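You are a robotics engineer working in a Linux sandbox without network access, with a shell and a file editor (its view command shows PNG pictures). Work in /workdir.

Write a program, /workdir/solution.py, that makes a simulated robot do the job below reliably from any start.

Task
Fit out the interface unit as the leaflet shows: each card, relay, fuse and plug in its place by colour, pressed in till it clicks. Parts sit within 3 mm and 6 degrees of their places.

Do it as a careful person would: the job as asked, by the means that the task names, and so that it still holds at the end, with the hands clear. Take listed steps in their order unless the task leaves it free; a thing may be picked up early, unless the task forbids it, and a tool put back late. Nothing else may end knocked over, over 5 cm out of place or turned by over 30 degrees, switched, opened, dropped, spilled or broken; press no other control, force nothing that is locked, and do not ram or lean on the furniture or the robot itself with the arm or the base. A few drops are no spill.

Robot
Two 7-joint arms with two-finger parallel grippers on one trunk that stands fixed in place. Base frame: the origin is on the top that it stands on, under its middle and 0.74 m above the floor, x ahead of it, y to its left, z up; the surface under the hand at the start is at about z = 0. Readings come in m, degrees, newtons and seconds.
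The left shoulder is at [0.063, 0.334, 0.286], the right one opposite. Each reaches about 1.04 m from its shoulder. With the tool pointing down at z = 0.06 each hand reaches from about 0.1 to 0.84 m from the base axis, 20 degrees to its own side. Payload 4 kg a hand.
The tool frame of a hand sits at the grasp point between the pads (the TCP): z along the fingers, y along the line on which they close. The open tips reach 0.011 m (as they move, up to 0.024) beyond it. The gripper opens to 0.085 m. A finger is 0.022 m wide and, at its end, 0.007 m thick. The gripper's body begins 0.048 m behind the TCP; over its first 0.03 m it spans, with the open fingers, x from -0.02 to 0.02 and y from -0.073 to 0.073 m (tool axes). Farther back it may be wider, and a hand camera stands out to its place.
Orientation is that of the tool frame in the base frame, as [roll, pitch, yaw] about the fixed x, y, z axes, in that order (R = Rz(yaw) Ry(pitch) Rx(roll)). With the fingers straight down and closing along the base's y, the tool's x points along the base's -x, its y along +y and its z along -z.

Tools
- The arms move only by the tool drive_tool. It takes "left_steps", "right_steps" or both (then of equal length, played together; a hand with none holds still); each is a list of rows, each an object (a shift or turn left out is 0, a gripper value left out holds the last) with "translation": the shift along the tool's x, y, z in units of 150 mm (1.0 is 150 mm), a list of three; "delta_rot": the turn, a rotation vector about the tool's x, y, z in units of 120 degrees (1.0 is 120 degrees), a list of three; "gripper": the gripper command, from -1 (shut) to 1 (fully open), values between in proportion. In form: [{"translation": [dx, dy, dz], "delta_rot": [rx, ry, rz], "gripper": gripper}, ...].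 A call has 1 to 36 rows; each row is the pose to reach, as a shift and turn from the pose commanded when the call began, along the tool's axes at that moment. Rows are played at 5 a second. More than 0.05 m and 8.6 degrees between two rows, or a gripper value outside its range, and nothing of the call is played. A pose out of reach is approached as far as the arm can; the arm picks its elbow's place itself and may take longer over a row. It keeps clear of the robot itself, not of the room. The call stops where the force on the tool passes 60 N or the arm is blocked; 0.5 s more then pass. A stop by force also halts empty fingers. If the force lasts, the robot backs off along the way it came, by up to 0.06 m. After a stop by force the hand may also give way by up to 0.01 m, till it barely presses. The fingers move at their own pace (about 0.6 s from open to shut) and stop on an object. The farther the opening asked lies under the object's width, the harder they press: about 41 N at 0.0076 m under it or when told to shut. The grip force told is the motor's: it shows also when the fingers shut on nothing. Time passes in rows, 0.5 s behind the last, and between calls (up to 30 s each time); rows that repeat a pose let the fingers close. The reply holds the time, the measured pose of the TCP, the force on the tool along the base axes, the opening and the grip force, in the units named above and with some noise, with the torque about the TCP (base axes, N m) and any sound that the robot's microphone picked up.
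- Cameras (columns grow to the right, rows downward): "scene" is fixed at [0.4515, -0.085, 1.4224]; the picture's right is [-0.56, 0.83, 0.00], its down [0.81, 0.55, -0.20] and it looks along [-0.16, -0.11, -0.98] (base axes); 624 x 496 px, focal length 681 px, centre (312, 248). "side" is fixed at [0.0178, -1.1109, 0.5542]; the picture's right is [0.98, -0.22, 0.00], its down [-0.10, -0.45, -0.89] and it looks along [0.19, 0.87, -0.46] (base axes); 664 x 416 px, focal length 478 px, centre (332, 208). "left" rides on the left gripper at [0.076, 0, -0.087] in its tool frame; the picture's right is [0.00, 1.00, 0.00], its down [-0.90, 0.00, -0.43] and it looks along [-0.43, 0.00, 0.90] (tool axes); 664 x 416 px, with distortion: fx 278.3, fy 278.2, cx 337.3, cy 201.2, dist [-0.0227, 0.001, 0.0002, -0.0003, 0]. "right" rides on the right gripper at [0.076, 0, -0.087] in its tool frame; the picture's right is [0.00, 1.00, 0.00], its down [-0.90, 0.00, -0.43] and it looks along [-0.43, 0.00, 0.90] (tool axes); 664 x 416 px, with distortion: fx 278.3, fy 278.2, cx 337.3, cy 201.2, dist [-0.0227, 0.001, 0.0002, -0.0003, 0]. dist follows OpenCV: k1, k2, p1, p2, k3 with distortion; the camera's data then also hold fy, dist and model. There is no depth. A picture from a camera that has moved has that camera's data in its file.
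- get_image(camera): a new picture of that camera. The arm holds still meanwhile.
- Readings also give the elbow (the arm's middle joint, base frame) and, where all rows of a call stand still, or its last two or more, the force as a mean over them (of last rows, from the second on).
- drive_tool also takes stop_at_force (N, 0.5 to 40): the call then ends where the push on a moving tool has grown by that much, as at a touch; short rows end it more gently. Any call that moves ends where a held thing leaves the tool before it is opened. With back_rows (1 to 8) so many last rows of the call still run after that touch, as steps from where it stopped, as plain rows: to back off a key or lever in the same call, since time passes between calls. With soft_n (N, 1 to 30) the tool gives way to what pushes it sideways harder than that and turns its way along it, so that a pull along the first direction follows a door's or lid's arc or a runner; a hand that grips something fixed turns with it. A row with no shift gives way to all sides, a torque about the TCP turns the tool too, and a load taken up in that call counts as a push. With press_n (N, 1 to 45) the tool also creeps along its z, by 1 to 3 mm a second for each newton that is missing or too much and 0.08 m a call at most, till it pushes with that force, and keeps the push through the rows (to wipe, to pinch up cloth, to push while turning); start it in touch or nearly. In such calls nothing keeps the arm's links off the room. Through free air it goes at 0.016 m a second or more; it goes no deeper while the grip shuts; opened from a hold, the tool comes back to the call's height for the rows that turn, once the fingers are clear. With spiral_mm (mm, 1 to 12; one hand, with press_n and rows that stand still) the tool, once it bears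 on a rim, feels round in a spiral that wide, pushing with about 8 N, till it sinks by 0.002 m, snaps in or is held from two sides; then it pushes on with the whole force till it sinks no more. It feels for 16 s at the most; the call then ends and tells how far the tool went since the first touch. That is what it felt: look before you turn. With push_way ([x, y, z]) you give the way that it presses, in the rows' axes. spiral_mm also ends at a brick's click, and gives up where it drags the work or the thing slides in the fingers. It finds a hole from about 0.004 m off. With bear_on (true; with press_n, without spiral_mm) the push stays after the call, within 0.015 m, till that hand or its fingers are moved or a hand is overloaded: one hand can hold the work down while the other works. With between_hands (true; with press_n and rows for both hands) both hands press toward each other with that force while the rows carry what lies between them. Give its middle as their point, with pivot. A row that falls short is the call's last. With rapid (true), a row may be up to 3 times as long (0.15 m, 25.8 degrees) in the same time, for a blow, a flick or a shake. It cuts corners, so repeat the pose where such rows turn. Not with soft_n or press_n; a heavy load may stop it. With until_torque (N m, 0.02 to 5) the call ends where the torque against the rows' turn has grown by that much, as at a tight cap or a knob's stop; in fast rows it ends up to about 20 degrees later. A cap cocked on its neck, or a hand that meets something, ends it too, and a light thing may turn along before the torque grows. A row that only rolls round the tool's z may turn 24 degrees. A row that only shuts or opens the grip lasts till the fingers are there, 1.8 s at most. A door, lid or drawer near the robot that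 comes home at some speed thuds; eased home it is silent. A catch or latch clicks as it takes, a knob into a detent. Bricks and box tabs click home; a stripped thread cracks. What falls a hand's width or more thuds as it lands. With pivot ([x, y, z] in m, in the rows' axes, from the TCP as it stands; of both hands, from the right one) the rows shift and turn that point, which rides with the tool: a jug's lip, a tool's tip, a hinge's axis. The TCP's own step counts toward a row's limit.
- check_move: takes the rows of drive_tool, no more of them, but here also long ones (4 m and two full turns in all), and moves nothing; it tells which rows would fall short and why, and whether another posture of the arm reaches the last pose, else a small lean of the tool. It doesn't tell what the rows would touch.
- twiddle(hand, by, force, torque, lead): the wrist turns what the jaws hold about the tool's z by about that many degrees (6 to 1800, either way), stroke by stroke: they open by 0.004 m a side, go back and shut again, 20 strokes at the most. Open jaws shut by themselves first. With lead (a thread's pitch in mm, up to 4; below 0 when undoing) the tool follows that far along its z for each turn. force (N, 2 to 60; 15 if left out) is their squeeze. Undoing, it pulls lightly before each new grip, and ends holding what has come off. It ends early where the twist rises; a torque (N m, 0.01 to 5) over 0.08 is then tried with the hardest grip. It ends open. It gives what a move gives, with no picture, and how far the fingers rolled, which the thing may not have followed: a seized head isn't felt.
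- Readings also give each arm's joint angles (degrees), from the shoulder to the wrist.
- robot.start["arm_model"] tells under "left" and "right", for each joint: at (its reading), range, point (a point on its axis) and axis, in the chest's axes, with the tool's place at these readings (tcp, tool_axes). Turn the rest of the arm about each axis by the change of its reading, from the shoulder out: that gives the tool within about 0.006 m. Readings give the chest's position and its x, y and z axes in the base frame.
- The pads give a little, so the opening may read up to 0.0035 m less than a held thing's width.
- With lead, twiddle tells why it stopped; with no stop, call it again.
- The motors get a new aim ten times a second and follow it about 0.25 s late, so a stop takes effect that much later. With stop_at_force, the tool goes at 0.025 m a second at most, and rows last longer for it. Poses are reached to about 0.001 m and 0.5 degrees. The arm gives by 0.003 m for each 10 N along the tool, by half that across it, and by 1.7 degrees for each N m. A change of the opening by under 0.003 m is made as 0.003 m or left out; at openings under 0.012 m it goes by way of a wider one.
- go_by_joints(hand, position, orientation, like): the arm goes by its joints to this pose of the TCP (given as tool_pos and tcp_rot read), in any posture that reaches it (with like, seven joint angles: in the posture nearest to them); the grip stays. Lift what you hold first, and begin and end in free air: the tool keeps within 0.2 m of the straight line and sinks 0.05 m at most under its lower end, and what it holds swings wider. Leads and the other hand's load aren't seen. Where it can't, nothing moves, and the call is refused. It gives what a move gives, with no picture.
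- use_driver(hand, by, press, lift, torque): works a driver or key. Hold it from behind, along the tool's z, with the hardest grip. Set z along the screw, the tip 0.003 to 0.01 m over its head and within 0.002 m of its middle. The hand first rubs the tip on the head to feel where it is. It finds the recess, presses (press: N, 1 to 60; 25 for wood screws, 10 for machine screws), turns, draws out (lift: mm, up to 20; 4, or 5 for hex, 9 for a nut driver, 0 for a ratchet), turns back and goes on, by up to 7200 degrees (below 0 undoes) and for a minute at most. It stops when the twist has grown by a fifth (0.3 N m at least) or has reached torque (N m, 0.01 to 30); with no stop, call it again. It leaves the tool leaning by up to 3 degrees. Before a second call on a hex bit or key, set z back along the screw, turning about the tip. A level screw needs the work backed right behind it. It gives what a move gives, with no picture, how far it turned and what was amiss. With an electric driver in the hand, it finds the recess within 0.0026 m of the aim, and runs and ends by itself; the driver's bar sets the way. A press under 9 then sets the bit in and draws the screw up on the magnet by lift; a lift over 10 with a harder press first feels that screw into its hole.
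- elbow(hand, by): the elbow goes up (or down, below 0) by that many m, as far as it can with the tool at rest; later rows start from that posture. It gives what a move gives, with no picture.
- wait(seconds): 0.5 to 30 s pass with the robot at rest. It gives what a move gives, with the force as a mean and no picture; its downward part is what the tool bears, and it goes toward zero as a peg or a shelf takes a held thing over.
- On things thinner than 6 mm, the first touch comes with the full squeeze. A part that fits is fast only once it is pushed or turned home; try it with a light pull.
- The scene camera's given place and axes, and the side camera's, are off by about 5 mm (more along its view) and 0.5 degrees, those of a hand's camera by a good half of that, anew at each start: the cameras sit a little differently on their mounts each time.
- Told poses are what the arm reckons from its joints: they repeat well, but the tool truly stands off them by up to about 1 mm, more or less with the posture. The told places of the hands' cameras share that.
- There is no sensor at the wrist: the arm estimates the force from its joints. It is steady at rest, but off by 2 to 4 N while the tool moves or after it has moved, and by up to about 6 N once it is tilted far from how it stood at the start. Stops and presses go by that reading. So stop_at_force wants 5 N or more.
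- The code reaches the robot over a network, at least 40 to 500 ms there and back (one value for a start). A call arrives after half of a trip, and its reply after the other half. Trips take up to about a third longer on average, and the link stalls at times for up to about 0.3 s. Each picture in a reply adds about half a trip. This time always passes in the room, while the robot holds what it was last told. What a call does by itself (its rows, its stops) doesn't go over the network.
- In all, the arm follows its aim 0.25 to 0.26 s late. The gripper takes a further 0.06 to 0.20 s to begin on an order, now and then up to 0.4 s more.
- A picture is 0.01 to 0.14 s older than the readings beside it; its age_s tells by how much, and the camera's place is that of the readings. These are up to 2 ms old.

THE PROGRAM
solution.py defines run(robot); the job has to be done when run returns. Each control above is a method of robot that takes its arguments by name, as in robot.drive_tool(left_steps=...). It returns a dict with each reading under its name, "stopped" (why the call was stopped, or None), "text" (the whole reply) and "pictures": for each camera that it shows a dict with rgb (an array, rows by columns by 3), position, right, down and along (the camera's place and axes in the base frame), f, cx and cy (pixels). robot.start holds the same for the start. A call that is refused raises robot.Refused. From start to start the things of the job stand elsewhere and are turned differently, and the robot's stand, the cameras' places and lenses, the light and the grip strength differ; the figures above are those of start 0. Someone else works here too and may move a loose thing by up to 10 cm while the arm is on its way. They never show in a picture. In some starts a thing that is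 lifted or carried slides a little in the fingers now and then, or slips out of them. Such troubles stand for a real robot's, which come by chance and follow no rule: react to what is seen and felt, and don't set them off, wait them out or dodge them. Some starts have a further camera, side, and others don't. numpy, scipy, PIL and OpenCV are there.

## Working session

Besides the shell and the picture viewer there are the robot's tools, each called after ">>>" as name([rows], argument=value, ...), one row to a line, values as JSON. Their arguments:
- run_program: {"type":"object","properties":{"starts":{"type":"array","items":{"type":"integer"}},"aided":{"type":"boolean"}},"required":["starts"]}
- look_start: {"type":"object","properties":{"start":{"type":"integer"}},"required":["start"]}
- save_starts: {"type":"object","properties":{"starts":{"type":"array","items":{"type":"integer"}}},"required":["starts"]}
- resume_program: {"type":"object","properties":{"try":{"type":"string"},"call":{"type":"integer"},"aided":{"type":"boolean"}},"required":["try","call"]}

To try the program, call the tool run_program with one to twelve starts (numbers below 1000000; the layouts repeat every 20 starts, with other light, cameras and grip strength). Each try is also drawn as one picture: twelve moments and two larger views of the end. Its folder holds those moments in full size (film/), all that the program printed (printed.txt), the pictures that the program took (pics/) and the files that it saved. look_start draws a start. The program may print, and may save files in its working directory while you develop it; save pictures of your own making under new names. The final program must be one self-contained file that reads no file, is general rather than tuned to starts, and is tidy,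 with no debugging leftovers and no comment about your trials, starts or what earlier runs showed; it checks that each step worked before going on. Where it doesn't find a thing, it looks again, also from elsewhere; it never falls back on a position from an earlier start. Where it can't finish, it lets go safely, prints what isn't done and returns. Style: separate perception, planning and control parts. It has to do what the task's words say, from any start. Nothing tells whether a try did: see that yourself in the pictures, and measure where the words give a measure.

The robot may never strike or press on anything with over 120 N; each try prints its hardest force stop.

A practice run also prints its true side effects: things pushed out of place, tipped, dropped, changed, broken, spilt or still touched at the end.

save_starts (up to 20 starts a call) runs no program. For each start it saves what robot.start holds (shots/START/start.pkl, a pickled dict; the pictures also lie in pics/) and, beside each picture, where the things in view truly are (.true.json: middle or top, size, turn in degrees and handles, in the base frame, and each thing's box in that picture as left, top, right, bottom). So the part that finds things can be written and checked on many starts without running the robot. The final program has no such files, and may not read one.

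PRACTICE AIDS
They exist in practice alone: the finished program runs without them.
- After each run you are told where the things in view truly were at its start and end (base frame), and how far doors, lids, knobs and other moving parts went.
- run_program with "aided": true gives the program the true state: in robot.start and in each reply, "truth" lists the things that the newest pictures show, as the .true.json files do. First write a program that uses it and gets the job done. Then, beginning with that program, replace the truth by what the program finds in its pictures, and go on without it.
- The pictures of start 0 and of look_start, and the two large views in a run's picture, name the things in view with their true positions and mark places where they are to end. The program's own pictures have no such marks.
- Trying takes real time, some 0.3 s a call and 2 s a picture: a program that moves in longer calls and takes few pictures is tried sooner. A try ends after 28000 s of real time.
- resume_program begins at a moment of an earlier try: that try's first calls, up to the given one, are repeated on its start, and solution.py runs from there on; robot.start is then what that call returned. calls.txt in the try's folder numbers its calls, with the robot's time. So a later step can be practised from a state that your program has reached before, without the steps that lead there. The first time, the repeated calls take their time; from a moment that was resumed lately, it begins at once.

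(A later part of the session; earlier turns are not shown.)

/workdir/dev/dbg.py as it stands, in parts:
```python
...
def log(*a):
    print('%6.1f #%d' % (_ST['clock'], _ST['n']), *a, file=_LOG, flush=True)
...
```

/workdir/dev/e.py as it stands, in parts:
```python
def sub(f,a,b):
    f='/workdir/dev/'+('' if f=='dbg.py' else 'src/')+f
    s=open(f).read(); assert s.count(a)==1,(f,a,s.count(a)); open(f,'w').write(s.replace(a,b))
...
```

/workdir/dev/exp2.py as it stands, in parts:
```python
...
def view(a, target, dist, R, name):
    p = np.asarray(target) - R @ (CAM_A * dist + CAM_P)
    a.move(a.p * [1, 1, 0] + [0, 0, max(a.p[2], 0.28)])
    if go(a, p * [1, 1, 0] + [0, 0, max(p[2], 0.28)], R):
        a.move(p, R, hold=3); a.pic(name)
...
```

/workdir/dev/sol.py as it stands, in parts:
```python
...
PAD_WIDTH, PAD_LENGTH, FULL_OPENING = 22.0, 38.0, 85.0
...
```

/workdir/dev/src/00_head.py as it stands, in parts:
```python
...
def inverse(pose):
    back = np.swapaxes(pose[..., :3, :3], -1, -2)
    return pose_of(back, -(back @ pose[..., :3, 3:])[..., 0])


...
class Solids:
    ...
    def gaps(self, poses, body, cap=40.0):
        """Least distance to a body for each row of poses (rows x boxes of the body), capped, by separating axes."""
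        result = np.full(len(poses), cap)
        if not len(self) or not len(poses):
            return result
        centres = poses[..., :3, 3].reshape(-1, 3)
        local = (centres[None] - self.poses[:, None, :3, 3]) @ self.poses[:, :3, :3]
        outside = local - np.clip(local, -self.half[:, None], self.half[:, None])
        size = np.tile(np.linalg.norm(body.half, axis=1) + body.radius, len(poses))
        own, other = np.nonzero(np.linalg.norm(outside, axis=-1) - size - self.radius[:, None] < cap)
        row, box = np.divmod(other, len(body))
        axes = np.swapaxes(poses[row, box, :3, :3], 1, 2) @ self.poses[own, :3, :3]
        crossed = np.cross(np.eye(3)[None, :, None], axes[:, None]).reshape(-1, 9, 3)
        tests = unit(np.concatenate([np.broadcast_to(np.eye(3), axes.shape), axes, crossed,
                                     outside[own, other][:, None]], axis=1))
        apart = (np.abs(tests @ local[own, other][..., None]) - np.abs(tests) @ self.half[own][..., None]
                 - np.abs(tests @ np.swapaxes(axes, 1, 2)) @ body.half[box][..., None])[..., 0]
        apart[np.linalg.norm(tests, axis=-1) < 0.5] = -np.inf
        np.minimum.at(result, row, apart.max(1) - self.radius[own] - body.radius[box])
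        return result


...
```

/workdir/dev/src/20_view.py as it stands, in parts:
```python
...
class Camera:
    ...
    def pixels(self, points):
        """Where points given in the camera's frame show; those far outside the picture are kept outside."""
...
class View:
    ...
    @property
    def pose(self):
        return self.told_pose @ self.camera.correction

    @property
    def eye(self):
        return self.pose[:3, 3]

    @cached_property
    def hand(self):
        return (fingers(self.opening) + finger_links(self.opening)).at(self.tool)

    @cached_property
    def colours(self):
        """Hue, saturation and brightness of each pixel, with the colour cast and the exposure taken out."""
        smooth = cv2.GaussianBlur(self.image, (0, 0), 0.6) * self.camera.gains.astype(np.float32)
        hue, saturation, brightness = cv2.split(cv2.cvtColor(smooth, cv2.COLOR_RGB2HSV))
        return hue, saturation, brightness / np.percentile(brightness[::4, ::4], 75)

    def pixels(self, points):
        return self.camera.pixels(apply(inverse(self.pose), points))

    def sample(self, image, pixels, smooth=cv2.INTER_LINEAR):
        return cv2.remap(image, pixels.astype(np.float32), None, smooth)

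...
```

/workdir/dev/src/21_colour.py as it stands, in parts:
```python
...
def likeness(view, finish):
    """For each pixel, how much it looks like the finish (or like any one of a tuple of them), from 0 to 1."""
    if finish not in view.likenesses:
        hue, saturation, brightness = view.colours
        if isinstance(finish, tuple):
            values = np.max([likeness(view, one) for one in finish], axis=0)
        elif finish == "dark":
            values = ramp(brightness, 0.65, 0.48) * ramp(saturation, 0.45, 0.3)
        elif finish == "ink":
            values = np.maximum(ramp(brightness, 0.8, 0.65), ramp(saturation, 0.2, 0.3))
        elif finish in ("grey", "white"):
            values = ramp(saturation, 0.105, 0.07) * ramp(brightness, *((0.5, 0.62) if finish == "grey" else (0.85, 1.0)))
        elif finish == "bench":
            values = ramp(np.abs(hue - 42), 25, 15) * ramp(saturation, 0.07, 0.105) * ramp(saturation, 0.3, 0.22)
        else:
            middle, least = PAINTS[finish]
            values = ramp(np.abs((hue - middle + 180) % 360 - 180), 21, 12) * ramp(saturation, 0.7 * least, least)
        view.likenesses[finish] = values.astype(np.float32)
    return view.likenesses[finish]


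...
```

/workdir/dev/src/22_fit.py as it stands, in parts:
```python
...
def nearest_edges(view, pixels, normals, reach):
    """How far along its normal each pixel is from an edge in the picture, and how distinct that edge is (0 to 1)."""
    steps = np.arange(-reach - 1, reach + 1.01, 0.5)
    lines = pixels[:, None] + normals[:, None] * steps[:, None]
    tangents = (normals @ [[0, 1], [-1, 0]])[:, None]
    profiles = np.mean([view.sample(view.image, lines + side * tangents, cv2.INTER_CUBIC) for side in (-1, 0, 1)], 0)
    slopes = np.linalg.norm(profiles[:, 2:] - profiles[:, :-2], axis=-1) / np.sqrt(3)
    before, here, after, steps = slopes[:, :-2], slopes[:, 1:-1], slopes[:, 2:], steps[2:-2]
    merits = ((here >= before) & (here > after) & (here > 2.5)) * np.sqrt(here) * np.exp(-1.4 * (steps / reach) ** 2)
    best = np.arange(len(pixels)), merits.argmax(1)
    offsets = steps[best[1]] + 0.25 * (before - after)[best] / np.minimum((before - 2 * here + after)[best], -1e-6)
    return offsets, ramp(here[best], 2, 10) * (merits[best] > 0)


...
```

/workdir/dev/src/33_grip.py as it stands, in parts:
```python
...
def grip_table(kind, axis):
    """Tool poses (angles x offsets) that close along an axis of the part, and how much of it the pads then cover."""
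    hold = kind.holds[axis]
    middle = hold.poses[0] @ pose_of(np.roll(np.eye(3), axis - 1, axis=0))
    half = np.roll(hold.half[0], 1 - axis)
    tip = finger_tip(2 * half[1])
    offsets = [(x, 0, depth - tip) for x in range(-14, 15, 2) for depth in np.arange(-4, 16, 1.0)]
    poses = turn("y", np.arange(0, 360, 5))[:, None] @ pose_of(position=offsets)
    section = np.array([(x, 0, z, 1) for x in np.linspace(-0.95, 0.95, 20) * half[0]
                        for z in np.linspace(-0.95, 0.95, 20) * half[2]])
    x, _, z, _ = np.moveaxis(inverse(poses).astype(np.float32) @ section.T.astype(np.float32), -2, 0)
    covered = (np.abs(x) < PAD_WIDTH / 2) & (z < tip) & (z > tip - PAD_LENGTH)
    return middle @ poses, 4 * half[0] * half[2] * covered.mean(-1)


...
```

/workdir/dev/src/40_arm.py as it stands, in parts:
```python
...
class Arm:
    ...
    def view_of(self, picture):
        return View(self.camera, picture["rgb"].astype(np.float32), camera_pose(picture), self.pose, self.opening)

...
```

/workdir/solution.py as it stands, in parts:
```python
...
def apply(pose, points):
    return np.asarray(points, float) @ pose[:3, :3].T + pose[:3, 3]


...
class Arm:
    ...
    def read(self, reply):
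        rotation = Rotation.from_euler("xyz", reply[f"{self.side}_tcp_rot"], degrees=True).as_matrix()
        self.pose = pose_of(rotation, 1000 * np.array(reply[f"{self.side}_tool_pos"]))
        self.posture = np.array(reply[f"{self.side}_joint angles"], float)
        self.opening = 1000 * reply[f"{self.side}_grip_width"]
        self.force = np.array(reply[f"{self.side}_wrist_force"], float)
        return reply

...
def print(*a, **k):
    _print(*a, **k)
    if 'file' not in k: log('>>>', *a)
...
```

```bash
cd /workdir && cat dev/src/50_job.py dev/dbg.py; cat dev/e.py dev/build.py dev/k.py dev/w.py dev/t.py dev/d.py
```

```text
# ======================================================================================================================
# The job
# ======================================================================================================================

# Stretches of the bench that one picture covers, in the unit's frame: middle, width, depth and the camera's distance.
OVERVIEWS = [((330, -20, 0), 400, 480, 440), ((130, -190, 0), 400, 200, 420), ((30, 60, 0), 500, 260, 440),
             ((-270, -40, 80), 360, 400, 380)]
ATTEMPTS = 7


class Job:
    def __init__(self, robot):
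        self.crew = Crew(robot)
        self.bench = self.crew.bench
        self.colours = None      # for each socket, from the leaflet
        self.slots = SLOTS       # those of the rack that hold a card
        self.surveyed = False

    # Getting to know the bench

    def find_unit(self):
        views = []
        for y in (0, 150, -150, 0, 300, -300):
            views.append(self.crew.look(patch((310, y, 0), 300, 760), 440, [self.crew.right], views))
            balance_camera(views[-1])
            fit = locate_unit(views[-1])
            if fit.support > 0.5:
                self.bench.unit = flat_pose(*fit.pose[:2, 3], heading(fit.pose))
                self.bench.unexplored = ROOM_FOR_ANYTHING.at(self.bench.unit)
                return
        raise Setback("the unit does not show")

    def calibrate(self, arm):
        """Learns how the arm's camera sits and where the unit is for this arm, from several pictures of the unit."""
        views, good = [], []
        for _ in range(7):
            views.append(self.crew.look(apply(self.bench.unit, patch((20, 0, 35), 260, 140)), 255, [arm], views))
            if arm is self.crew.left and len(views) == 1:
                balance_camera(views[0])
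            fit = refit_unit(views[-1], self.bench.unit)
            if fit.support <= 0.55:
                fit = refit_unit(views[-1], search([views[-1]], UNIT, swivelled(self.bench.unit, np.arange(-3, 3.1, 0.5)), 20, 28, 1.5)[0][1])
            good += [(views[-1], fit)] * bool(fit.support > 0.5)
            if len(good) >= 3:
                arm.unit, misfit = calibrate(*zip(*good[-3:]))
                if misfit < 0.6:
                    self.bench.unit = arm.unit
                    return
        raise Setback(f"the {arm.side} camera cannot be calibrated")

    def missing(self):
        """The kinds and colours of the parts that are neither fitted nor known to be somewhere."""
        known = [(part.kind, part.colour) for part in self.bench.parts + list(self.bench.fitted.values())]
        return list(Counter((kind, colour) for kind in COLOURS for colour in COLOURS[kind]) - Counter(known))

    def survey(self):
        """Finds everything that may have been moved, and looks again from elsewhere while something is missing."""
        bench, views = self.bench, []
        for arm in self.crew.arms:
            self.crew.park(arm)
        for _ in range(3):
            bench.parts, bench.unexplored = [], ROOM_FOR_ANYTHING.at(bench.unit)
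            for middle, width, depth, distance in OVERVIEWS:
                views.append(self.crew.look(apply(bench.unit, patch(middle, width, depth)), distance, earlier=views))
            if self.find_fixtures(views):
                self.find_parts(views)
                if not self.missing():
                    break
        else:
            if bench.leaflet is None or bench.holder is None or bench.rack is None:
                raise Setback("the leaflet, the holder or the rack does not show")
        bench.unexplored, self.surveyed = Solids(), True

    def find_fixtures(self, views):
        bench = self.bench
        last_rack = bench.rack
        bench.leaflet = bench.holder = bench.rack = None
        bench.leaflet = locate(views, LEAFLET, bench.unit @ shift(100, 160), (150, 400), 45, 25, blockers=bench.things())
        near, radius, swivel = (bench.unit @ shift(-250, -20), (250, 350), 90) if last_rack is None else (last_rack, 130, 45)
        bench.rack = locate(views, rack_with_cards(self.slots), near, radius, swivel, 106 if self.slots else 40,
                            paint=COLOURS[CARD] if self.slots else "rose", blockers=bench.things())
        if bench.leaflet is None or bench.rack is None:
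            return False
        cards = joined(CARD.solids.at(bench.rack @ slot) for slot in self.slots)
        bench.holder = locate(views, HOLDER, bench.unit @ shift(250, -20), (250, 350), 90, HOLDER_TOP, paint="rose",
                              blockers=bench.things() + cards)
        bench.unexplored = ROOM_FOR_SMALL_PARTS + cards
        return bench.holder is not None

    def find_parts(self, overviews):
        bench, look = self.bench, self.crew.look
        if any(kind is CARD for kind, _ in self.missing()):
            view = look(apply(bench.rack, patch((0, 0, 108), 190, 130)), 240, earlier=overviews[4:])
            rack, bench.rack = bench.rack, None
            bench.rack, cards = cards_in_rack([view], rack, self.slots, bench.things())
            bench.parts += cards
        close = [look(apply(bench.holder, patch((0, 0, 40), 170, 100)), 220)]
        holder, bench.holder = bench.holder, None
        bench.holder, parts = parts_in_holder(close, holder, bench.things())
        bench.parts += parts
        for kind, colour in sorted(self.missing(), key=lambda need: -need[0].height):
            blockers = bench.things().grown(4)
            for place in spot_paint(overviews, "green" if kind is CARD else colour, bench.spots(3, 12), blockers):
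                if (kind, colour) in self.missing() and all(np.linalg.norm(part.centre - place) > 22 for part in bench.parts):
                    self.inspect(kind, colour, place, close)

    def inspect(self, kind, colour, place, close):
        """Looks closely at a place from two sides, or more if in doubt, and notes the part if it lies there."""
        points, distance = patch(place, kind.height + 20), 200 if kind is not CARD else 260
        views = [view for view in close if np.linalg.norm(view.eye - place) < distance + 70
                 and view.sees(points, self.bench.things()).all()][-1:]
        while len(views) < 4:
            views.append(self.crew.look(points, distance, earlier=views))
            close.append(views[-1])
            fits = identify_loose(views, kind, colour, place, self.bench.things())
            if len(views) > 1 and (not fits or fits[0].merit < 0.1):
                return
            if len(views) > 1 and fits[0].support > 0.4 and fits[0].agreement > 0.5 and all(
                    fit.merit < 0.87 * fits[0].merit or kind.alike(fit.pose, fits[0].pose) for fit in fits):
                self.bench.parts.append(Part(kind, colour, fits[0].pose, loose=True))
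                return

    def read_leaflet(self):
        views = []
        while self.colours is None:
            if len(views) == 5:
                raise Setback("the leaflet cannot be read")
            plan = self.bench.leaflet @ PLAN
            views.append(self.crew.look(apply(plan, patch((0, 0, 4), 110, 60)), 210, earlier=views, line=-plan[:3, 2]))
            self.colours = read_leaflet(views[-1], fit_upright(views[-1:], LEAFLET, self.bench.leaflet, 3, 0.5).pose)

    # Fitting the parts

    def choose(self, number, failed):
        """The best part and transfer for a socket, keeping away from the transfers that failed before."""
        (kind, seat), bench = SOCKETS[number], self.bench
        parts = [part for part in bench.parts if part.kind is kind and part.colour == self.colours[number]]
        options = []
        for planner in (plan_direct, plan_staged):
            for part in parts:
                workspaces = {arm: self.crew.workspace(arm, part) for arm in self.crew.arms}
                for plan in planner(part, bench.unit @ seat, bench, workspaces):
                    repeats = sum(old.arm is plan.arm and difference(old.grip.pose, plan.grip.pose)[1] < 12 for old in failed)
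                    options.append((plan.cost + 0.7 * plan.arm.is_parked + 1.2 * repeats, part, plan))
            if options and min(cost for cost, _, _ in options) < 7.5:
                break
        for _, part, plan in sorted(options, key=lambda option: option[0])[:20]:
            if self.crew.has_routes(part, plan):
                return part, plan
        raise Setback(f"no {self.colours[number]} {kind.name} can be " + ("reached" if parts else "found"))

    def fill(self, number):
        failed = []
        for _ in range(ATTEMPTS):
            transfer = None
            try:
                if not self.surveyed:
                    self.survey()
                part, transfer = self.choose(number, failed)
                self.crew.take(part, transfer)
                if transfer.staged:
                    self.crew.lay_down(transfer)
                    continue
                self.crew.insert(transfer, number)
                self.slots = [slot for slot in self.slots if any(
                    np.linalg.norm((self.bench.rack @ slot - card.pose)[:2, 3]) < 12 for card in self.bench.parts)]
                return
            except Setback as setback:
                print(f"Setback: {setback}.")
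                failed += [transfer] if transfer else []
                self.recover()

    def recover(self):
        self.surveyed = False
        for arm in self.crew.arms:
            if arm.load and arm.opening > arm.load.width - 4:
                self.crew.put_back(arm)
            arm.load = None

    def do(self):
        self.find_unit()
        for arm in (self.crew.right, self.crew.left):
            self.calibrate(arm)
        self.survey()
        self.read_leaflet()
        for number in range(len(SOCKETS)):
            self.fill(number)


def run(robot):
    job = Job(robot)
    try:
        job.do()
    except Setback as setback:
        print(f"Giving up: {setback}.")
    for arm in job.crew.arms:
        job.crew.park(arm)
    print("not done:", [number for number in range(len(SOCKETS)) if number not in job.bench.fitted])
# ---- debugging wrapper (development only)
import time as _t, pickle as _pk, traceback as _tb
np.set_printoptions(suppress=True, linewidth=200, precision=1)
_LOG = open('log.txt', 'w'); _ST = {'clock': 0, 'truth': [], 'n': 0, 'pic': 0}; _KEEP = []
def log(*a):
    print('%6.1f #%d' % (_ST['clock'], _ST['n']), *a, file=_LOG, flush=True)
_print = print
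def print(*a, **k):
    _print(*a, **k)
    if 'file' not in k: log('>>>', *a)
def _wrap(owner, name, after):
    old = owner[name] if isinstance(owner, dict) else getattr(owner, name)
    def new(*a, **k):
        r = old(*a, **k)
        try: after(r, *a, **k)
        except Exception: log('DBGERR', _tb.format_exc())
        return r
    if isinstance(owner, dict): owner[name] = new
    else: setattr(owner, name, new)
def _f(f): return 'sup %.2f agr %.2f seen %.2f' % (f.support, f.agreement, f.seen)
def _keep(tag, view, **k):
    views = view if isinstance(view, list) else [view]
    _KEEP.append(dict(tag=tag, n=_ST['n'], views=[dict(cam=dict(v.camera.__dict__), image=v.image.astype(np.uint8), told=v.told_pose, tool=v.tool, opening=v.opening) for v in views], **k))
def _terr(name, centre):
    c = [np.array(t['centre']) * 1000 - centre for t in _ST['truth'] if t['name'].split()[0] == name.split()[0] and t['name'].split()[-1] == name.split()[-1]]
    return min(c, key=np.linalg.norm) if c else None
G = globals()
_wrap(G, 'locate_unit', lambda r, v: log('unit', _f(r), r.pose[:3, 3], '%.1f' % heading(r.pose)))
_wrap(G, 'refit_unit', lambda r, v, p: log(' refit_unit', _f(r)))
_wrap(G, 'calibrate', lambda r, v, f: log('calibrate', r[0][:2, 3], '%.2f misfit %.2f' % (heading(r[0]), r[1]), twist_of(v[0].camera.correction), v[0].camera.gains * 100))
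_wrap(G, 'locate', lambda r, v, *a, **k: log('locate', None if r is None else (r[:2, 3], round(heading(r), 1))))
_wrap(G, 'read_leaflet', lambda r, *a: log('leaflet', r and ' '.join(c[:3] for c in r)))
_wrap(G, 'parts_in_holder', lambda r, *a: log('holder', round(heading(r[0])), [str(p) for p in r[1]]))
_wrap(G, 'cards_in_rack', lambda r, *a: log('rack', round(heading(r[0])), [(p.colour, round(heading(p.pose))) for p in r[1]]))
def _il(r, v, kind, col, place, b):
    log('identify', col, kind.name, len(v), place[:2], ['%.2f/%.2f' % (f.support, f.agreement) for f in r[:3]], r and _terr(col + ' ' + kind.name, apply(r[0].pose, kind.middle)))
    _keep('identify', v, kind=kind.name, colour=col, place=place, pose=r[0].pose if r else None)
_wrap(G, 'identify_loose', _il)
def _rp(r, v, part, b):
    log('refit', part, _f(r), 'moved', twist_of(inverse(part.pose) @ r.pose), 'truth', _terr(str(part), apply(r.pose, part.kind.middle)))
    _keep('refit', v, kind=part.kind.name, colour=part.colour, pose=r.pose, before=part.pose, truth=_ST['truth'], loose=part.loose)
_wrap(G, 'refit_part', _rp)
def _fh(r, v, part, grip):
    pads = v.tool @ shift(z=finger_tip(v.opening) - 10)
    log('held', part, _f(r), 'moved', twist_of(inverse(pads) @ r.pose @ grip @ inverse(v.tool) @ pads), 'truth', _terr(str(part), apply(r.pose, part.kind.middle)))
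    e = _terr(str(part), apply(v.tool @ inverse(grip), part.kind.middle))
    if e is not None: log('   SLIDE true', v.tool[:3, :3].T @ e, 'fit', v.tool[:3, :3].T @ (apply(r.pose, part.kind.middle) - apply(v.tool @ inverse(grip), part.kind.middle)), 'g', -10 * v.tool[2, :3])
    _keep('held', v, kind=part.kind.name, colour=part.colour, pose=r.pose, grip=grip, source=part.pose, truth=_ST['truth'])
_wrap(G, 'fit_held', _fh)
_wrap(Crew, 'sight_unit', lambda r, s, arm, v, place: log(' sight', (inverse(arm.unit @ place) @ r @ place)[:3, 3]))
def _ch(r, s, number, failed):
    part, p = r
    log('== socket', number, part, 'loose' if part.loose else '', p.arm.side, 'STAGED' if p.staged else '', 'cost %.1f grip %.1f w %d tilt %d/%d cam%+.1f' % (p.cost, p.grip.cost, p.grip.width, tilts(part.pose @ p.grip.pose), tilts(p.target @ p.grip.pose), (p.target @ p.grip.pose)[2, 0]), p.target[:2, 3], 'cpu %.0f' % _t.process_time())
_wrap(Job, 'choose', _ch)
def _mv(r, s, pose, *a, **k):
    if not r: log('  move short', pose[:3, 3] - s.pose[:3, 3], 'ang %.1f' % difference(pose, s.pose)[1], 'F', s.force)
_wrap(Arm, 'move', _mv)
_wrap(Crew, 'go', lambda r, s, arm, p: r or log('  NO ROUTE', arm.side, arm.posture, p))
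_run = run
def run(robot):
    def hook(name):
        old = getattr(robot, name)
        def new(**k):
            _ST['n'] += 1
            side = 'left' if 'left_steps' in k or k.get('hand') == 'left' else 'right'
            before = _ST.get(side)
            try: r = old(**k)
            except robot.Refused as e: log('  REFUSED', side, str(e)[:20], _ST.get(side + 'q'), np.array(k.get('like', 0))); raise
            _ST['clock'] = r.get('clock', _ST['clock'])
            if r.get('truth'): _ST['truth'] = r['truth']
            if side + '_tool_pos' in r: _ST[side] = np.array(r[side + '_tool_pos']) * 1000
            for sd in ('left', 'right'):
                if sd + '_joint angles' in r: _ST[sd + 'q'] = np.array(r[sd + '_joint angles'])
            if 'press_n' in k: log('  press', k['press_n'], _ST[side] - before, 'F', r[side + '_wrist_force'], 'w %.1f' % (1000 * r[side + '_grip_width']), r.get('heard'), (r['stopped'] or '')[30:110])
            elif r.get('stopped') or r.get('heard'): log('  ', name, 'heard', r.get('heard'), (r['stopped'] or '')[:140])
            return r
        setattr(robot, name, new)
    for n in ('drive_tool', 'go_by_joints', 'get_image'): hook(n)
    try: _run(robot)
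    except Exception: log(_tb.format_exc()); _print(_tb.format_exc()[-400:])
    finally:
        log('END cpu %.0f' % _t.process_time()); _pk.dump(_KEEP, open('keep.pkl', 'wb'))
def sub(f,a,b):
    f='/workdir/dev/'+('' if f=='dbg.py' else 'src/')+f
    s=open(f).read(); assert s.count(a)==1,(f,a,s.count(a)); open(f,'w').write(s.replace(a,b))
def between(f,a,b,new):
    f='/workdir/dev/'+('' if f=='dbg.py' else 'src/')+f
    s=open(f).read(); i=s.index(a); j=s.index(b,i) if b else len(s); open(f,'w').write(s[:i]+new+s[j:])
import sys,glob
src=''.join(open(f).read() for f in sorted(glob.glob('/workdir/dev/src/*.py'))).rstrip('\n')+'\n'
open('/workdir/dev/sol.py','w').write(src)
if len(sys.argv)>1:
    for f in sys.argv[1:]:
        if f!='final': src+='\n\n'+open(f).read()
    open('/workdir/solution.py','w').write(src)
print(len(src.splitlines()),'lines')
from w import *
def keep(run):
    K=pickle.load(open(glob.glob('/workdir/runs/%s*'%run)[0]+'/keep.pkl','rb'))
    for k in K:
        k['V']=[View(Camera(**v['cam']),v['image'].astype(np.float32),v['told'],v['tool'],v['opening']) for v in k['views']]
        if 'kind' in k: k['K']=KN[k['kind']]
    return K
if __name__=='__main__':
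    K=keep(sys.argv[1]); ims=[]
    for k in K:
        if k['n'] in list(map(int,sys.argv[2:])) and k.get('pose') is not None:
            v=k['V'][-1]; sc=2 if k['K'] is CARD else 5 if k['tag']!='held' else 3
            it=[(k['K'],k['pose'])]
            if k['tag']=='held': it.append((k['K'],v.tool@inverse(k['grip']),(0,0,255)))
            a=draw(v,it,sc,400); 
            uv=(v.pixels(apply(k['pose'],k['K'].middle))+.5)*sc
            raw=draw(v,[],sc); x0=int(np.clip(uv[0]-200,0,raw.shape[1]-400)); y0=int(np.clip(uv[1]-200,0,raw.shape[0]-400))
            ims+=[label(raw[y0:y0+400,x0:x0+400].copy(),'%s %d'%(k['tag'],k['n'])),a]
    save('/workdir/view/k.png',ims,4)
from d import *
KN={'relay':RELAY,'fuse':FUSE,'plug':PLUG,'card':CARD}
WANT=['red','white','yellow','green','blue','orange','purple','purple','orange','pink','teal','green','green']
class FakeRobot:
    def __init__(s,k):
        s.start=pickle.load(open('/workdir/shots/%d/start.pkl'%k,'rb'))
def true_part(t):
    kind=KN[t['name'].split()[-1]]; col=t['name'].split()[0]; c=np.array(t['centre'])*1000
    if t['tilt']>45:
        yaw=t['yaw']+(0 if kind is RELAY else 180)
        return Part(kind,col,flat_pose(c[0],c[1],yaw)@kind.lyings[0],True)
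    return Part(kind,col,shift(z=6 if kind is CARD else 16-kind.foot)@tpose(t))
def world(k):
    V,T,U=loadc(k)
    g=lambda n:tpose([t for t in T if t['name']==n][0])
    b=Bench(U,g('leaflet')@shift(0,-96.5),g('relay holder'),g('red plug-in card'),[true_part(t) for t in T if t['name'].split()[-1] in KN],{},Solids())
    r=FakeRobot(k)
    return b,[Arm(r,s) for s in ('left','right')]
from w import *
for k in map(int,sys.argv[1:]):
    b,arms=world(k); o=''
    for i,((kind,seat),col) in enumerate(zip(SOCKETS,WANT)):
        part=[p for p in b.parts if p.kind is kind and p.colour==col][0]
        ws={a:b.obstacles(part)+o2.kinematics.bulk(PARKED,85) for a,o2 in (arms,arms[::-1])}
        t=time.process_time()
        P=sorted(plan_direct(part,b.unit@seat,b,ws),key=lambda p:p.cost)
        if not P or P[0].cost>7.5:
            P=sorted(P+plan_staged(part,b.unit@seat,b,ws),key=lambda p:p.cost)
        if P:
            p=P[0]; o+=' %s%s%s%.1f(%.1f %d/%d)'%(kind.name[0],p.arm.side[0].upper(),'*' if p.staged else '',p.cost,p.grip.cost,tilts(part.pose@p.grip.pose),tilts(p.target@p.grip.pose))
        else: o+=' %s NONE'%part
        if time.process_time()-t>3: o+='[%ds]'%(time.process_time()-t)
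        b.parts.remove(part); part.pose=b.unit@seat; b.fitted[i]=part
    print(k,o)
import sys,pickle,glob,numpy as np,cv2,time
sys.path.insert(0,'/workdir/dev')
import subprocess; subprocess.run([sys.executable,'/workdir/dev/build.py'],stdout=subprocess.DEVNULL)
from sol import *
import sol
from cam import save
np.set_printoptions(suppress=True,linewidth=200,precision=2)
RUNS={}
for f in ['runs/009_start0']+sorted(glob.glob('/workdir/runs/010_*'))+sorted(glob.glob('/workdir/runs/011_*')):
    s=int(f.split('start')[-1])
    if s not in (25,26,30): RUNS[s%20]=f if f[0]=='/' else '/workdir/'+f
def load(k):
    V=pickle.load(open(RUNS[k]+'/views.pkl','rb')); cams={}; out={}; truth={}
    for v in V:
        c=cams.setdefault(v['side'],Camera.of(v['pic']))
        w=View(c,v['pic']['rgb'].astype(np.float32),camera_pose(v['pic']),v['tool'],v['opening']); w.side=v['side']; w.truth=v['truth']; w.name=v['name']
        out[v['name']]=w
        for t in v['truth']: truth.setdefault((t['name'],tuple(t['centre'])) if t['name']!='leaflet' else 'leaflet',t)
    return out,list(truth.values())
def draw(view,items,sc=2,crop=None,gamma=0.8,dots=False):
    im=cv2.resize((255*(np.clip(view.image,0,255)/255)**gamma).astype(np.uint8),None,fx=sc,fy=sc,interpolation=cv2.INTER_CUBIC)
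    allp=[]
    for shape,pose,*col in items:
        col=col[0] if col else (255,0,0)
        E=apply(pose,shape.edges.reshape(-1,3)).reshape(-1,2,3)
        P=np.concatenate([np.linspace(a,b,int(np.linalg.norm(view.pixels(a)-view.pixels(b)).clip(0,600)*sc/5)+2) for a,b in E])
        P=P[view.sees(P,shape.solids.at(pose))]
        uv=(view.pixels(P)+0.5)*sc-0.5; allp.append(uv)
        for p in uv: cv2.circle(im,(int(p[0]*16),int(p[1]*16)),9,col,-1,cv2.LINE_AA,4)
    if crop:
        uv=np.concatenate(allp)
        if len(uv):
            c=(uv.min(0)+uv.max(0))/2; x0=int(np.clip(c[0]-crop/2,0,im.shape[1]-crop)); y0=int(np.clip(c[1]-crop/2,0,im.shape[0]-crop)); im=im[y0:y0+crop,x0:x0+crop]
        else: im=im[:crop,:crop]
    return np.ascontiguousarray(im)
def label(im,t): cv2.putText(im,str(t),(3,13),0,0.45,(255,255,0),1,cv2.LINE_AA); return im
def tpose(t): return flat_pose(t['centre'][0]*1000,t['centre'][1]*1000,t['yaw'])
def loadc(k):
    V,T=load(k); C=pickle.load(open('/workdir/dev/cal.pkl','rb'))[k]
    for n,s in (('mid','R'),('left','L')): V[n].camera.correction,V[n].camera.gains=C[s][1:]
    return V,T,C['R'][0]
def yawpose(t,z=0): return shift(z=z)@tpose(t)
```

```bash
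cd /workdir/dev && python3 - <<'E'
from e import *
sub('20_view.py','''    @cached_property
    def colours(self):
        """Hue, saturation and brightness of each pixel, with the colour cast and the exposure taken out."""
        smooth = cv2.GaussianBlur(self.image, (0, 0), 0.6) * self.camera.gains.astype(np.float32)''','''    def colours(self):
        """Hue, saturation and brightness of each pixel, with the colour cast and the exposure taken out."""
        smooth = cv2.GaussianBlur(self.image.astype(np.float32), (0, 0), 0.6) * self.camera.gains.astype(np.float32)''')
sub('20_view.py','return cv2.remap(image, pixels.astype(np.float32), None, smooth)','return cv2.remap(np.asarray(image, np.float32), pixels.astype(np.float32), None, smooth)')
sub('21_colour.py','hue, saturation, brightness = view.colours\n','hue, saturation, brightness = view.colours()\n')
sub('21_colour.py','''        view.likenesses[finish] = values.astype(np.float32)
    return view.likenesses[finish]''','''        view.likenesses[finish] = np.rint(255 * values).astype(np.uint8)
    return view.likenesses[finish] * np.float32(1 / 255)''')
sub('22_fit.py','''    profiles = np.mean([view.sample(view.image, lines + side * tangents, cv2.INTER_CUBIC) for side in (-1, 0, 1)], 0)
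''','''    strips = np.concatenate([lines + side * tangents for side in (-1, 0, 1)], axis=1)
    profiles = np.mean(np.split(view.sample(view.image, strips, cv2.INTER_CUBIC), 3, axis=1), 0)
''')
sub('40_arm.py','picture["rgb"].astype(np.float32)','picture["rgb"]')
sub('00_head.py','''        result = np.full(len(poses), cap)
''','''        if len(poses) > 400:
            return np.concatenate([self.gaps(rows, body, cap) for rows in np.array_split(poses, len(poses) // 400 + 1)])
        result = np.full(len(poses), cap)
''')
sub('33_grip.py','''    x, _, z, _ = np.moveaxis(inverse(poses).astype(np.float32) @ section.T.astype(np.float32), -2, 0)
    covered = (np.abs(x) < PAD_WIDTH / 2) & (z < tip) & (z > tip - PAD_LENGTH)
    return middle @ poses, 4 * half[0] * half[2] * covered.mean(-1)
''','''    shares = []
    for row in poses:
        x, _, z, _ = np.moveaxis(inverse(row) @ section.T, -2, 0)
        shares.append(((np.abs(x) < PAD_WIDTH / 2) & (z < tip) & (z > tip - PAD_LENGTH)).mean(-1))
    return middle @ poses, 4 * half[0] * half[2] * np.array(shares)
''')
sub('dbg.py',"log('END cpu %.0f' % _t.process_time())","log('END cpu %.0f rss %d' % (_t.process_time(), __import__('resource').getrusage(0).ru_maxrss / 1024))")
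sub('dbg.py',"    views = view if isinstance(view, list) else [view]\n    _KEEP.append(dict(tag=tag, n=_ST['n'], views=[dict(cam=dict(v.camera.__dict__), image=v.image.astype(np.uint8),","    views = view if isinstance(view, list) else [view]\n    _KEEP.append(dict(tag=tag, n=_ST['n'], views=[dict(cam=dict(v.camera.__dict__), image=v.image,")
E
cd /workdir; /usr/bin/time -v python3 dev/t.py 3 2>&1 | egrep "^3|Maximum res"; for s in "65 170 185" "74 288 300" "74 372 385" "79 310 324"; do set -- $s; echo "--- $s"; awk -v a=$2 -v b=$3 '{n=substr($2,2)+0; if(n>=a-12&&n<=b) print}' runs/016_start$1/log.txt | cut -c1-220; done
```

```text
--- 65 170 185
 455.1 #159 held purple relay sup 0.45 agr 0.87 seen 0.74 moved [ 0.3 -0.3  0.2 -0.  -0.   0. ] truth [-0.8 -0.1  0. ]
 455.1 #159    SLIDE true [0.4 0.6 0.2] fit [ 0.3 -0.3  0.2] g [ 0. -0. 10.]
 455.1 #159  sight [-0.3  0.5  0.4]
 469.7 #163   press 36.0 [  0.4  -1.2 -10.1] F [1.0, 1.4, 1.1] w 28.1 snap  it sank and bears again, or is held from two sides; the commanded pose is now t
 474.1 #165 == socket 7 purple relay loose left  cost 4.1 grip 1.8 w 28 tilt 35/54 cam-0.8 [353.7  17.8] cpu 47
 486.5 #168 refit purple relay sup 0.78 agr 0.98 seen 1.00 moved [ 0.   0.7 -0.8  0.4  0.  -0. ] truth [ 0.4 -0.6  0.6]
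 506.6 #174 held purple relay sup 0.62 agr 0.99 seen 0.74 moved [ 0.4 -0.3  0.3  0.  -0.  -0. ] truth [-0.4 -0.6 -1. ]
 506.6 #174    SLIDE true [1.6 0.1 0.3] fit [ 0.4 -0.3  0.3] g [8.2 0.  5.8]
 506.6 #174  sight [ 1.  -0.7  0.7]
 530.9 #178   press 36.0 [ 1.9 -2.1 -5.5] F [-2.5, 9.2, 10.9] w 28.1 None 
 548.1 #179   press 36.0 [-0.8  1.9  0.6] F [0.0, 3.4, 9.7] w 28.1 None 
 565.4 #180   press 45.0 [2.2 0.9 0.6] F [-0.5, 2.8, 11.1] w 28.1 None 
 567.6 #181   move short [1.2 0.7 3.5] ang 0.5 F [-0.8  1.9  2.3]
 568.8 #182 >>> Setback: the purple relay does not click into its socket.
--- 74 288 300
 709.9 #277   press 36.0 [  1.4   0.5 -11.7] F [0.5, 3.0, 0.8] w 10.9 snap : it sank and bears again, or is held from two sides; the commanded pose is now 
 713.0 #279 == socket 11 green plug loose left  cost 5.4 grip 4.0 w 27 tilt 44/45 cam-0.7 [279.6  17.9] cpu 80
 726.7 #284 refit green plug sup 0.72 agr 0.98 seen 1.00 moved [-0.  -0.5 -0.2 -0.5 -0.  -0. ] truth [0.1 0.  0.5]
 746.8 #292 held green plug sup 0.57 agr 0.95 seen 0.76 moved [ 0.   0.3 -0.  -0.   0.1  0. ] truth [ 0.2  0.4 -0.9]
 746.8 #292    SLIDE true [0.4 0.  0.9] fit [ 0.1  0.3 -0. ] g [ 7.1 -0.   7.1]
 746.8 #292  sight [ 0.6 -0.4  0.5]
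 769.1 #296   press 36.0 [-0.7 -1.6 -7. ] F [-4.0, 8.7, 7.1] w 26.7 None 
 786.0 #297   press 36.0 [0.3 2.4 1.3] F [-3.3, 2.2, 6.8] w 26.7 None 
 803.0 #298   press 45.0 [-0.6 -2.5 -0.7] F [-1.6, 10.7, 7.4] w 27.3 None 
 805.0 #299   move short [-0.5  4.   2.5] ang 1.5 F [0.4 1.8 0.1]
 805.9 #300 >>> Setback: the green plug does not click into its socket.
--- 74 372 385
 994.7 #363 held green plug sup 0.82 agr 0.94 seen 0.69 moved [-0.8  0.7 -0.5  0.  -0.1 -0. ] truth [ 0.7 -0.  -0.3]
 994.7 #363    SLIDE true [-0.9 -0.  -0.3] fit [-0.9  0.7 -0.5] g [-1.7  0.   9.8]
1001.9 #367 == socket 12 green plug loose left  cost 4.7 grip 3.8 w 27 tilt 49/40 cam-0.6 [279.7 -22.1] cpu 108
1010.6 #370 refit green plug sup 0.63 agr 0.96 seen 1.00 moved [ 0.  -0.7 -0.2 -0.5  0.   0. ] truth [ 1.5 -0.3  0.5]
1026.2 #377 held green plug sup 0.50 agr 0.88 seen 0.78 moved [ 0.3 -0.1  0.3  0.   0.  -0. ] truth [0.2 1.  0.4]
1026.2 #377    SLIDE true [-0.7 -0.3  0.6] fit [ 0.3 -0.1  0.3] g [ 6.4 -0.   7.7]
1026.2 #377  sight [ 0.7 -0.5  0.4]
1048.0 #381   press 36.0 [-0.2 -2.4 -7.3] F [-4.8, 9.1, 7.4] w 26.7 None 
1065.0 #382   press 36.0 [-2.1  0.6  1.1] F [2.2, 2.5, 6.5] w 27.3 None 
1081.9 #383   press 45.0 [ 1.7  3.2 -0.8] F [-4.6, 1.0, 9.1] w 27.6 None 
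1083.9 #384   move short [-2.6  0.1  2.7] ang 1.2 F [-0.6  1.3 -2.6]
1084.8 #385 >>> Setback: the green plug does not click into its socket.
--- 79 310 324
 747.4 #299   press 36.0 [  0.5  -0.5 -16. ] F [-0.8, -2.5, -1.9] w 30.0 snap : it sank and bears again, or is held from two sides; the commanded pose is now 
 751.3 #301 == socket 11 green plug loose right  cost 5.1 grip 4.0 w 27 tilt 44/45 cam+0.7 [280.  117.9] cpu 82
 764.1 #306 refit green plug sup 0.64 agr 0.64 seen 1.00 moved [ 0.1  0.5  0.2 -0.4 -0.   0. ] truth [ 0.1 -1.4  0.6]
 783.3 #315 held green plug sup 0.67 agr 0.80 seen 0.81 moved [ 0.7 -0.2  0.9  0.   0.  -0. ] truth [-0.1 -0.9 -1.1]
 783.3 #315    SLIDE true [-0.7 -0.3  1. ] fit [ 0.7 -0.2  0.9] g [-7.1  0.   7.1]
 783.3 #315  sight [ 0.2 -0.3  0.2]
 788.2 #318    drive_tool heard None stopped in row 1 (right hand): the force on the tool changed by as much as was asked; the commanded pose now lies on the row's line, as far 
 788.2 #318   move short [ 0.3  0.3 -0.5] ang 0.3 F [-0.3 -2.7 -2.1]
 805.6 #319   press 36.0 [ 0.  -2.3 -6. ] F [-3.9, -4.1, 5.7] w 26.6 None 
 821.8 #320   press 36.0 [-2.5 -1.9 -7.7] F [-0.3, -1.8, 0.3] w 27.8 None : it sank and bears again, or is held from two sides; the commanded pose is now 
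 839.0 #321   press 45.0 [ 0.8 -3.4 -3.5] F [0.3, -1.9, -2.7] w 27.4 None : it sank and bears again, or is held from two sides; the commanded pose is now 
 841.2 #322 >>> Setback: the green plug does not click into its socket.
```

```bash
cd /workdir; python3 dev/t.py 3; sed -n 292,297p runs/016_start74/calls.txt | cut -c1-200; cp solution.py dev/solution_016.py
cat > dev/x1.py <<'E'
import numpy as np
from scipy.spatial.transform import Rotation
np.set_printoptions(suppress=True, precision=1, linewidth=200)
def run(robot):
    s = robot.start
    side = 'left' if s['left_grip_width'] < s['right_grip_width'] - 0.01 and s['left_grip_force'] > 10 or s['right_grip_force'] < 10 else 'right'
    st = {'r': s}
    p0 = np.array(s[side + '_tool_pos']) * 1000
    R0 = Rotation.from_euler('xyz', s[side + '_tcp_rot'], degrees=True)
    def R(): return Rotation.from_euler('xyz', st['r'][side + '_tcp_rot'], degrees=True)
    def d(tag, rows, **k):
        r = st['r'] = robot.drive_tool(**{side + '_steps': rows}, **k)
        print(tag, '%.1f' % r['clock'], np.array(r[side + '_tool_pos']) * 1000 - p0, (R() * R0.inv()).as_rotvec(degrees=True), 'F', r[side + '_wrist_force'], 'M', r[side + '_moment'], 'w %.1f' % (r[side + '_grip_width'] * 1000), r.get('heard'), (r['stopped'] or '')[:60])
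        return 'snap' in (r.get('heard') or '')
    def line(v, n): return [{'translation': (R().inv().apply(v) * k / n / 150).tolist()} for k in range(1, n + 1)]
    def down(): return R().inv().apply([0, 0, -1]).tolist()
    print(side, 'tool z', R0.as_matrix()[:, 2] * 10, s[side + '_wrist_force'])
    exec(MODE, dict(locals()))
MODE = '''
d('desc', line([0, 0, -10.], 8), stop_at_force=9)
for i in range(3):
    if d('press', [{}] * 8, press_n=36, push_way=down()): break
'''
E
cp dev/x1.py solution.py
```

```text
3  cL1.4(1.1 0/0) cL1.4(1.1 0/0) cL1.5(1.1 0/0) cL1.5(1.1 0/0) cL1.5(1.1 0/0) rL0.4(0.1 0/0)[3s] rL2.9(1.8 35/54) rL0.2(0.1 0/0) rR*4.2(2.1 4/4) fL5.6(4.6 46/40) fR*7.4(2.3 3/3) pL5.0(4.1 40/50) pL4.9(3.8 49/40)
292 747.1 s get_image
293 748.7 s drive_tool
294 750.3 s drive_tool
295 751.4 s drive_tool
296 769.1 s drive_tool
297 786.0 s drive_tool
```

>>> resume_program(try="016_start74", call=295, aided=true)

```text
start 74: the program ran to its end; ended at 756 s after 2 calls; force stops 0; side effects: if terminal1 is still touched; picture: runs/017_start74/film.png
truly, at the start (base frame, m): red plug-in card middle [0.342, 0.464, 0.067], turned -107.0 degrees; white plug-in card middle [0.318, 0.387, 0.067], turned -107.0 degrees; yellow plug-in card middle [0.365, 0.54, 0.067], turned -107.0 degrees; green plug-in card middle [0.33, 0.425, 0.067], turned -107.0 degrees; blue plug-in card middle [0.353, 0.502, 0.067], turned -107.0 degrees; orange relay middle [0.455, -0.118, 0.011], turned 46.0 degrees; purple relay middle [0.332, -0.121, 0.03], turned -90.0 degrees; purple relay middle [0.388, -0.191, 0.011], turned -93.0 degrees; orange relay middle [0.332, -0.259, 0.03], turned -90.0 degrees; pink fuse middle [0.283, -0.368, 0.005],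 turned 108.0 degrees; teal fuse middle [0.268, -0.167, 0.022], turned -90.0 degrees; green terminal plug middle [0.108, 0.004, 0.008], turned 72.0 degrees; green terminal plug middle [0.198, -0.096, 0.008], turned -117.0 degrees; leaflet middle [0.608, 0.029, 0.133], turned -88.0 degrees; card holder middle [0.342, 0.465, 0.02], turned -107.0 degrees; relay holder middle [0.3, -0.19, 0.008], turned -90.0 degrees
truly, at the end (base frame, m): red plug-in card middle [0.32, 0.261, 0.077], turned -90.0 degrees; white plug-in card middle [0.32, 0.235, 0.077], turned -90.0 degrees; yellow plug-in card middle [0.32, 0.21, 0.077], turned -90.0 degrees; green plug-in card middle [0.32, 0.184, 0.077], turned -90.0 degrees; blue plug-in card middle [0.32, 0.159, 0.077], turned -90.0 degrees; orange relay middle [0.354, -0.023, 0.047], turned -89.0 degrees; purple relay middle [0.354, 0.058, 0.047], turned -90.0 degrees; purple relay middle [0.354, 0.017, 0.047], turned -90.0 degrees; orange relay middle [0.354, 0.097, 0.047], turned -90.0 degrees; pink fuse middle [0.28, 0.098, 0.033], turned -89.0 degrees; teal fuse middle [0.28, 0.058, 0.033], turned -90.0 degrees; green terminal plug middle [0.108, 0.004, 0.008], turned 72.0 degrees; green terminal plug middle [0.28, 0.018, 0.032], turned -90.0 degrees; relay holder middle [0.3, -0.19, 0.008], turned -90.0 degrees; leaflet middle [0.608, 0.029, 0.133], turned -88.0 degrees
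left tool z [ 0.   7.1 -7. ] [0.9, 2.3, 0.3]
desc 753.8 [-0.4 -0.5 -3.5] [0.2 0.4 0.1] F [0.0, 1.1, 1.9] M [-0.21, 0.07, 0.16] w 26.7 None stopped in row 8 (left hand): the force on the tool changed 
press 756.2 [ -0.2  -1.1 -11.6] [1.3 0.1 0.1] F [-2.8, 1.5, 34.6] M [0.43, 0.08, 0.26] w 26.7 snap
```

```bash
cd /workdir; python3 - <<'E'
s=open('dev/x1.py').read()
i=s.index("MODE = '''")
open('solution.py','w').write(s[:i]+"""MODE = '''
d('light', [{}] * 8, press_n=10, push_way=down())
for i in range(2):
    if d('press', [{}] * 8, press_n=36, push_way=down()): break
'''
""")
E
```

```text
(no output)
```

>>> resume_program(try="016_start79", call=318, aided=true)

```text
start 79: the program ran to its end; ended at 793 s after 2 calls; force stops 0; side effects: if terminal0 is still touched; picture: runs/018_start79/film.png
truly, at the start (base frame, m): red plug-in card middle [0.206, 0.551, 0.067], turned -58.0 degrees; white plug-in card middle [0.249, 0.484, 0.067], turned -58.0 degrees; yellow plug-in card middle [0.163, 0.619, 0.067], turned -58.0 degrees; green plug-in card middle [0.228, 0.518, 0.067], turned -58.0 degrees; blue plug-in card middle [0.185, 0.585, 0.067], turned -58.0 degrees; orange relay middle [0.385, -0.11, 0.011], turned -75.0 degrees; purple relay middle [0.332, -0.021, 0.03], turned -90.0 degrees; purple relay middle [0.376, -0.047, 0.011], turned 85.0 degrees; orange relay middle [0.398, -0.182, 0.011], turned 132.0 degrees; pink fuse middle [0.151, -0.137, 0.005], turned 94.0 degrees; teal fuse middle [0.193, 0.019, 0.005], turned -113.0 degrees; green terminal plug middle [0.105, 0.012, 0.008], turned -110.0 degrees; green terminal plug middle [0.142, -0.046, 0.008], turned 29.0 degrees; leaflet middle [0.571, 0.007, 0.133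], turned -81.0 degrees; relay holder middle [0.3, -0.09, 0.008], turned -90.0 degrees; card holder middle [0.205, 0.553, 0.02], turned -58.0 degrees
truly, at the end (base frame, m): red plug-in card middle [0.32, 0.361, 0.077], turned -90.0 degrees; white plug-in card middle [0.32, 0.335, 0.077], turned -90.0 degrees; yellow plug-in card middle [0.32, 0.31, 0.077], turned -90.0 degrees; green plug-in card middle [0.32, 0.284, 0.077], turned -90.0 degrees; blue plug-in card middle [0.32, 0.259, 0.077], turned -90.0 degrees; orange relay middle [0.354, 0.078, 0.047], turned -89.0 degrees; purple relay middle [0.354, 0.158, 0.047], turned -90.0 degrees; purple relay middle [0.354, 0.117, 0.047], turned -89.0 degrees; orange relay middle [0.354, 0.198, 0.047], turned -90.0 degrees; pink fuse middle [0.28, 0.197, 0.033], turned -89.0 degrees; teal fuse middle [0.28, 0.158, 0.033], turned -90.0 degrees; green terminal plug middle [0.28, 0.118, 0.032], turned -89.0 degrees; green terminal plug middle [0.142, -0.046, 0.008], turned 29.0 degrees; relay holder middle [0.3, -0.09, 0.008], turned -90.0 degrees; leaflet middle [0.571, 0.007, 0.133], turned -81.0 degrees
right tool z [-0.   7.1 -7.1] [-0.3, -2.7, -2.1]
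light 790.6 [ 0.5 -0.1 -4.6] [0.4 0.  0.2] F [-2.9, -5.9, 9.4] M [0.1, -0.05, -0.11] w 26.6 None 
press 793.1 [  0.5   0.7 -12.3] [ 2.3 -0.4  0.4] F [-7.0, -12.1, 36.3] M [0.86, -0.14, -0.36] w 26.6 snap
```

>>> resume_program(try="016_start65", call=177, aided=true)

```text
start 65: the program ran to its end; ended at 519 s after 2 calls; force stops 0; side effects: if relay2 is still touched; picture: runs/019_start65/film.png
truly, at the start (base frame, m): red plug-in card middle [0.431, 0.428, 0.067], turned -87.0 degrees; white plug-in card middle [0.435, 0.349, 0.067], turned -87.0 degrees; yellow plug-in card middle [0.426, 0.508, 0.067], turned -87.0 degrees; green plug-in card middle [0.433, 0.388, 0.067], turned -87.0 degrees; blue plug-in card middle [0.428, 0.468, 0.067], turned -87.0 degrees; orange relay middle [0.407, -0.206, 0.011], turned -165.0 degrees; purple relay middle [0.237, -0.102, 0.03], turned -76.0 degrees; purple relay middle [0.395, -0.114, 0.011], turned -97.0 degrees; orange relay middle [0.368, -0.318, 0.011], turned -75.0 degrees; pink fuse middle [0.208, -0.252, 0.022], turned -76.0 degrees; teal fuse middle [0.186, -0.162, 0.022], turned -76.0 degrees; green terminal plug middle [0.175, -0.118, 0.022], turned -76.0 degrees; green terminal plug middle [0.197, -0.207, 0.022], turned -76.0 degrees; card holder middle [0.431, 0.43, 0.02], turned -87.0 degrees; leaflet middle [0.574, -0.095, 0.133], turned -89.0 degrees; relay holder middle [0.223, -0.177, 0.008], turned -76.0 degrees
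truly, at the end (base frame, m): red plug-in card middle [0.32, 0.261, 0.077], turned -90.0 degrees; white plug-in card middle [0.32, 0.235, 0.077], turned -90.0 degrees; yellow plug-in card middle [0.32, 0.21, 0.077], turned -90.0 degrees; green plug-in card middle [0.32, 0.185, 0.077], turned -90.0 degrees; blue plug-in card middle [0.32, 0.159, 0.077], turned -90.0 degrees; orange relay middle [0.354, 0.097, 0.047], turned -89.0 degrees; purple relay middle [0.354, 0.058, 0.047], turned -90.0 degrees; purple relay middle [0.354, 0.018, 0.047], turned -90.0 degrees; orange relay middle [0.368, -0.318, 0.011], turned -75.0 degrees; pink fuse middle [0.208, -0.252, 0.022], turned -76.0 degrees; teal fuse middle [0.186, -0.162, 0.022], turned -76.0 degrees; green terminal plug middle [0.175, -0.118, 0.022], turned -76.0 degrees; green terminal plug middle [0.197, -0.207, 0.022], turned -76.0 degrees; relay holder middle [0.223, -0.177, 0.008], turned -76.0 degrees; leaflet middle [0.574, -0.095, 0.133], turned -89.0 degrees; card holder middle [0.428, 0.43, 0.02], turned -87.0 degrees
left tool z [ 0.   8.2 -5.7] [-1.2, 1.5, 1.3]
light 515.7 [ 0.3 -0.8 -3.1] [ 0.1 -0.2 -0. ] F [-1.2, -0.2, 9.4] M [-0.38, -0.01, -0.02] w 28.1 None 
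press 518.3 [ 0.5 -1.2 -9.5] [ 0.9 -0.1  0.1] F [-4.6, 2.7, 35.7] M [-0.07, 0.12, -0.01] w 28.1 snap
```

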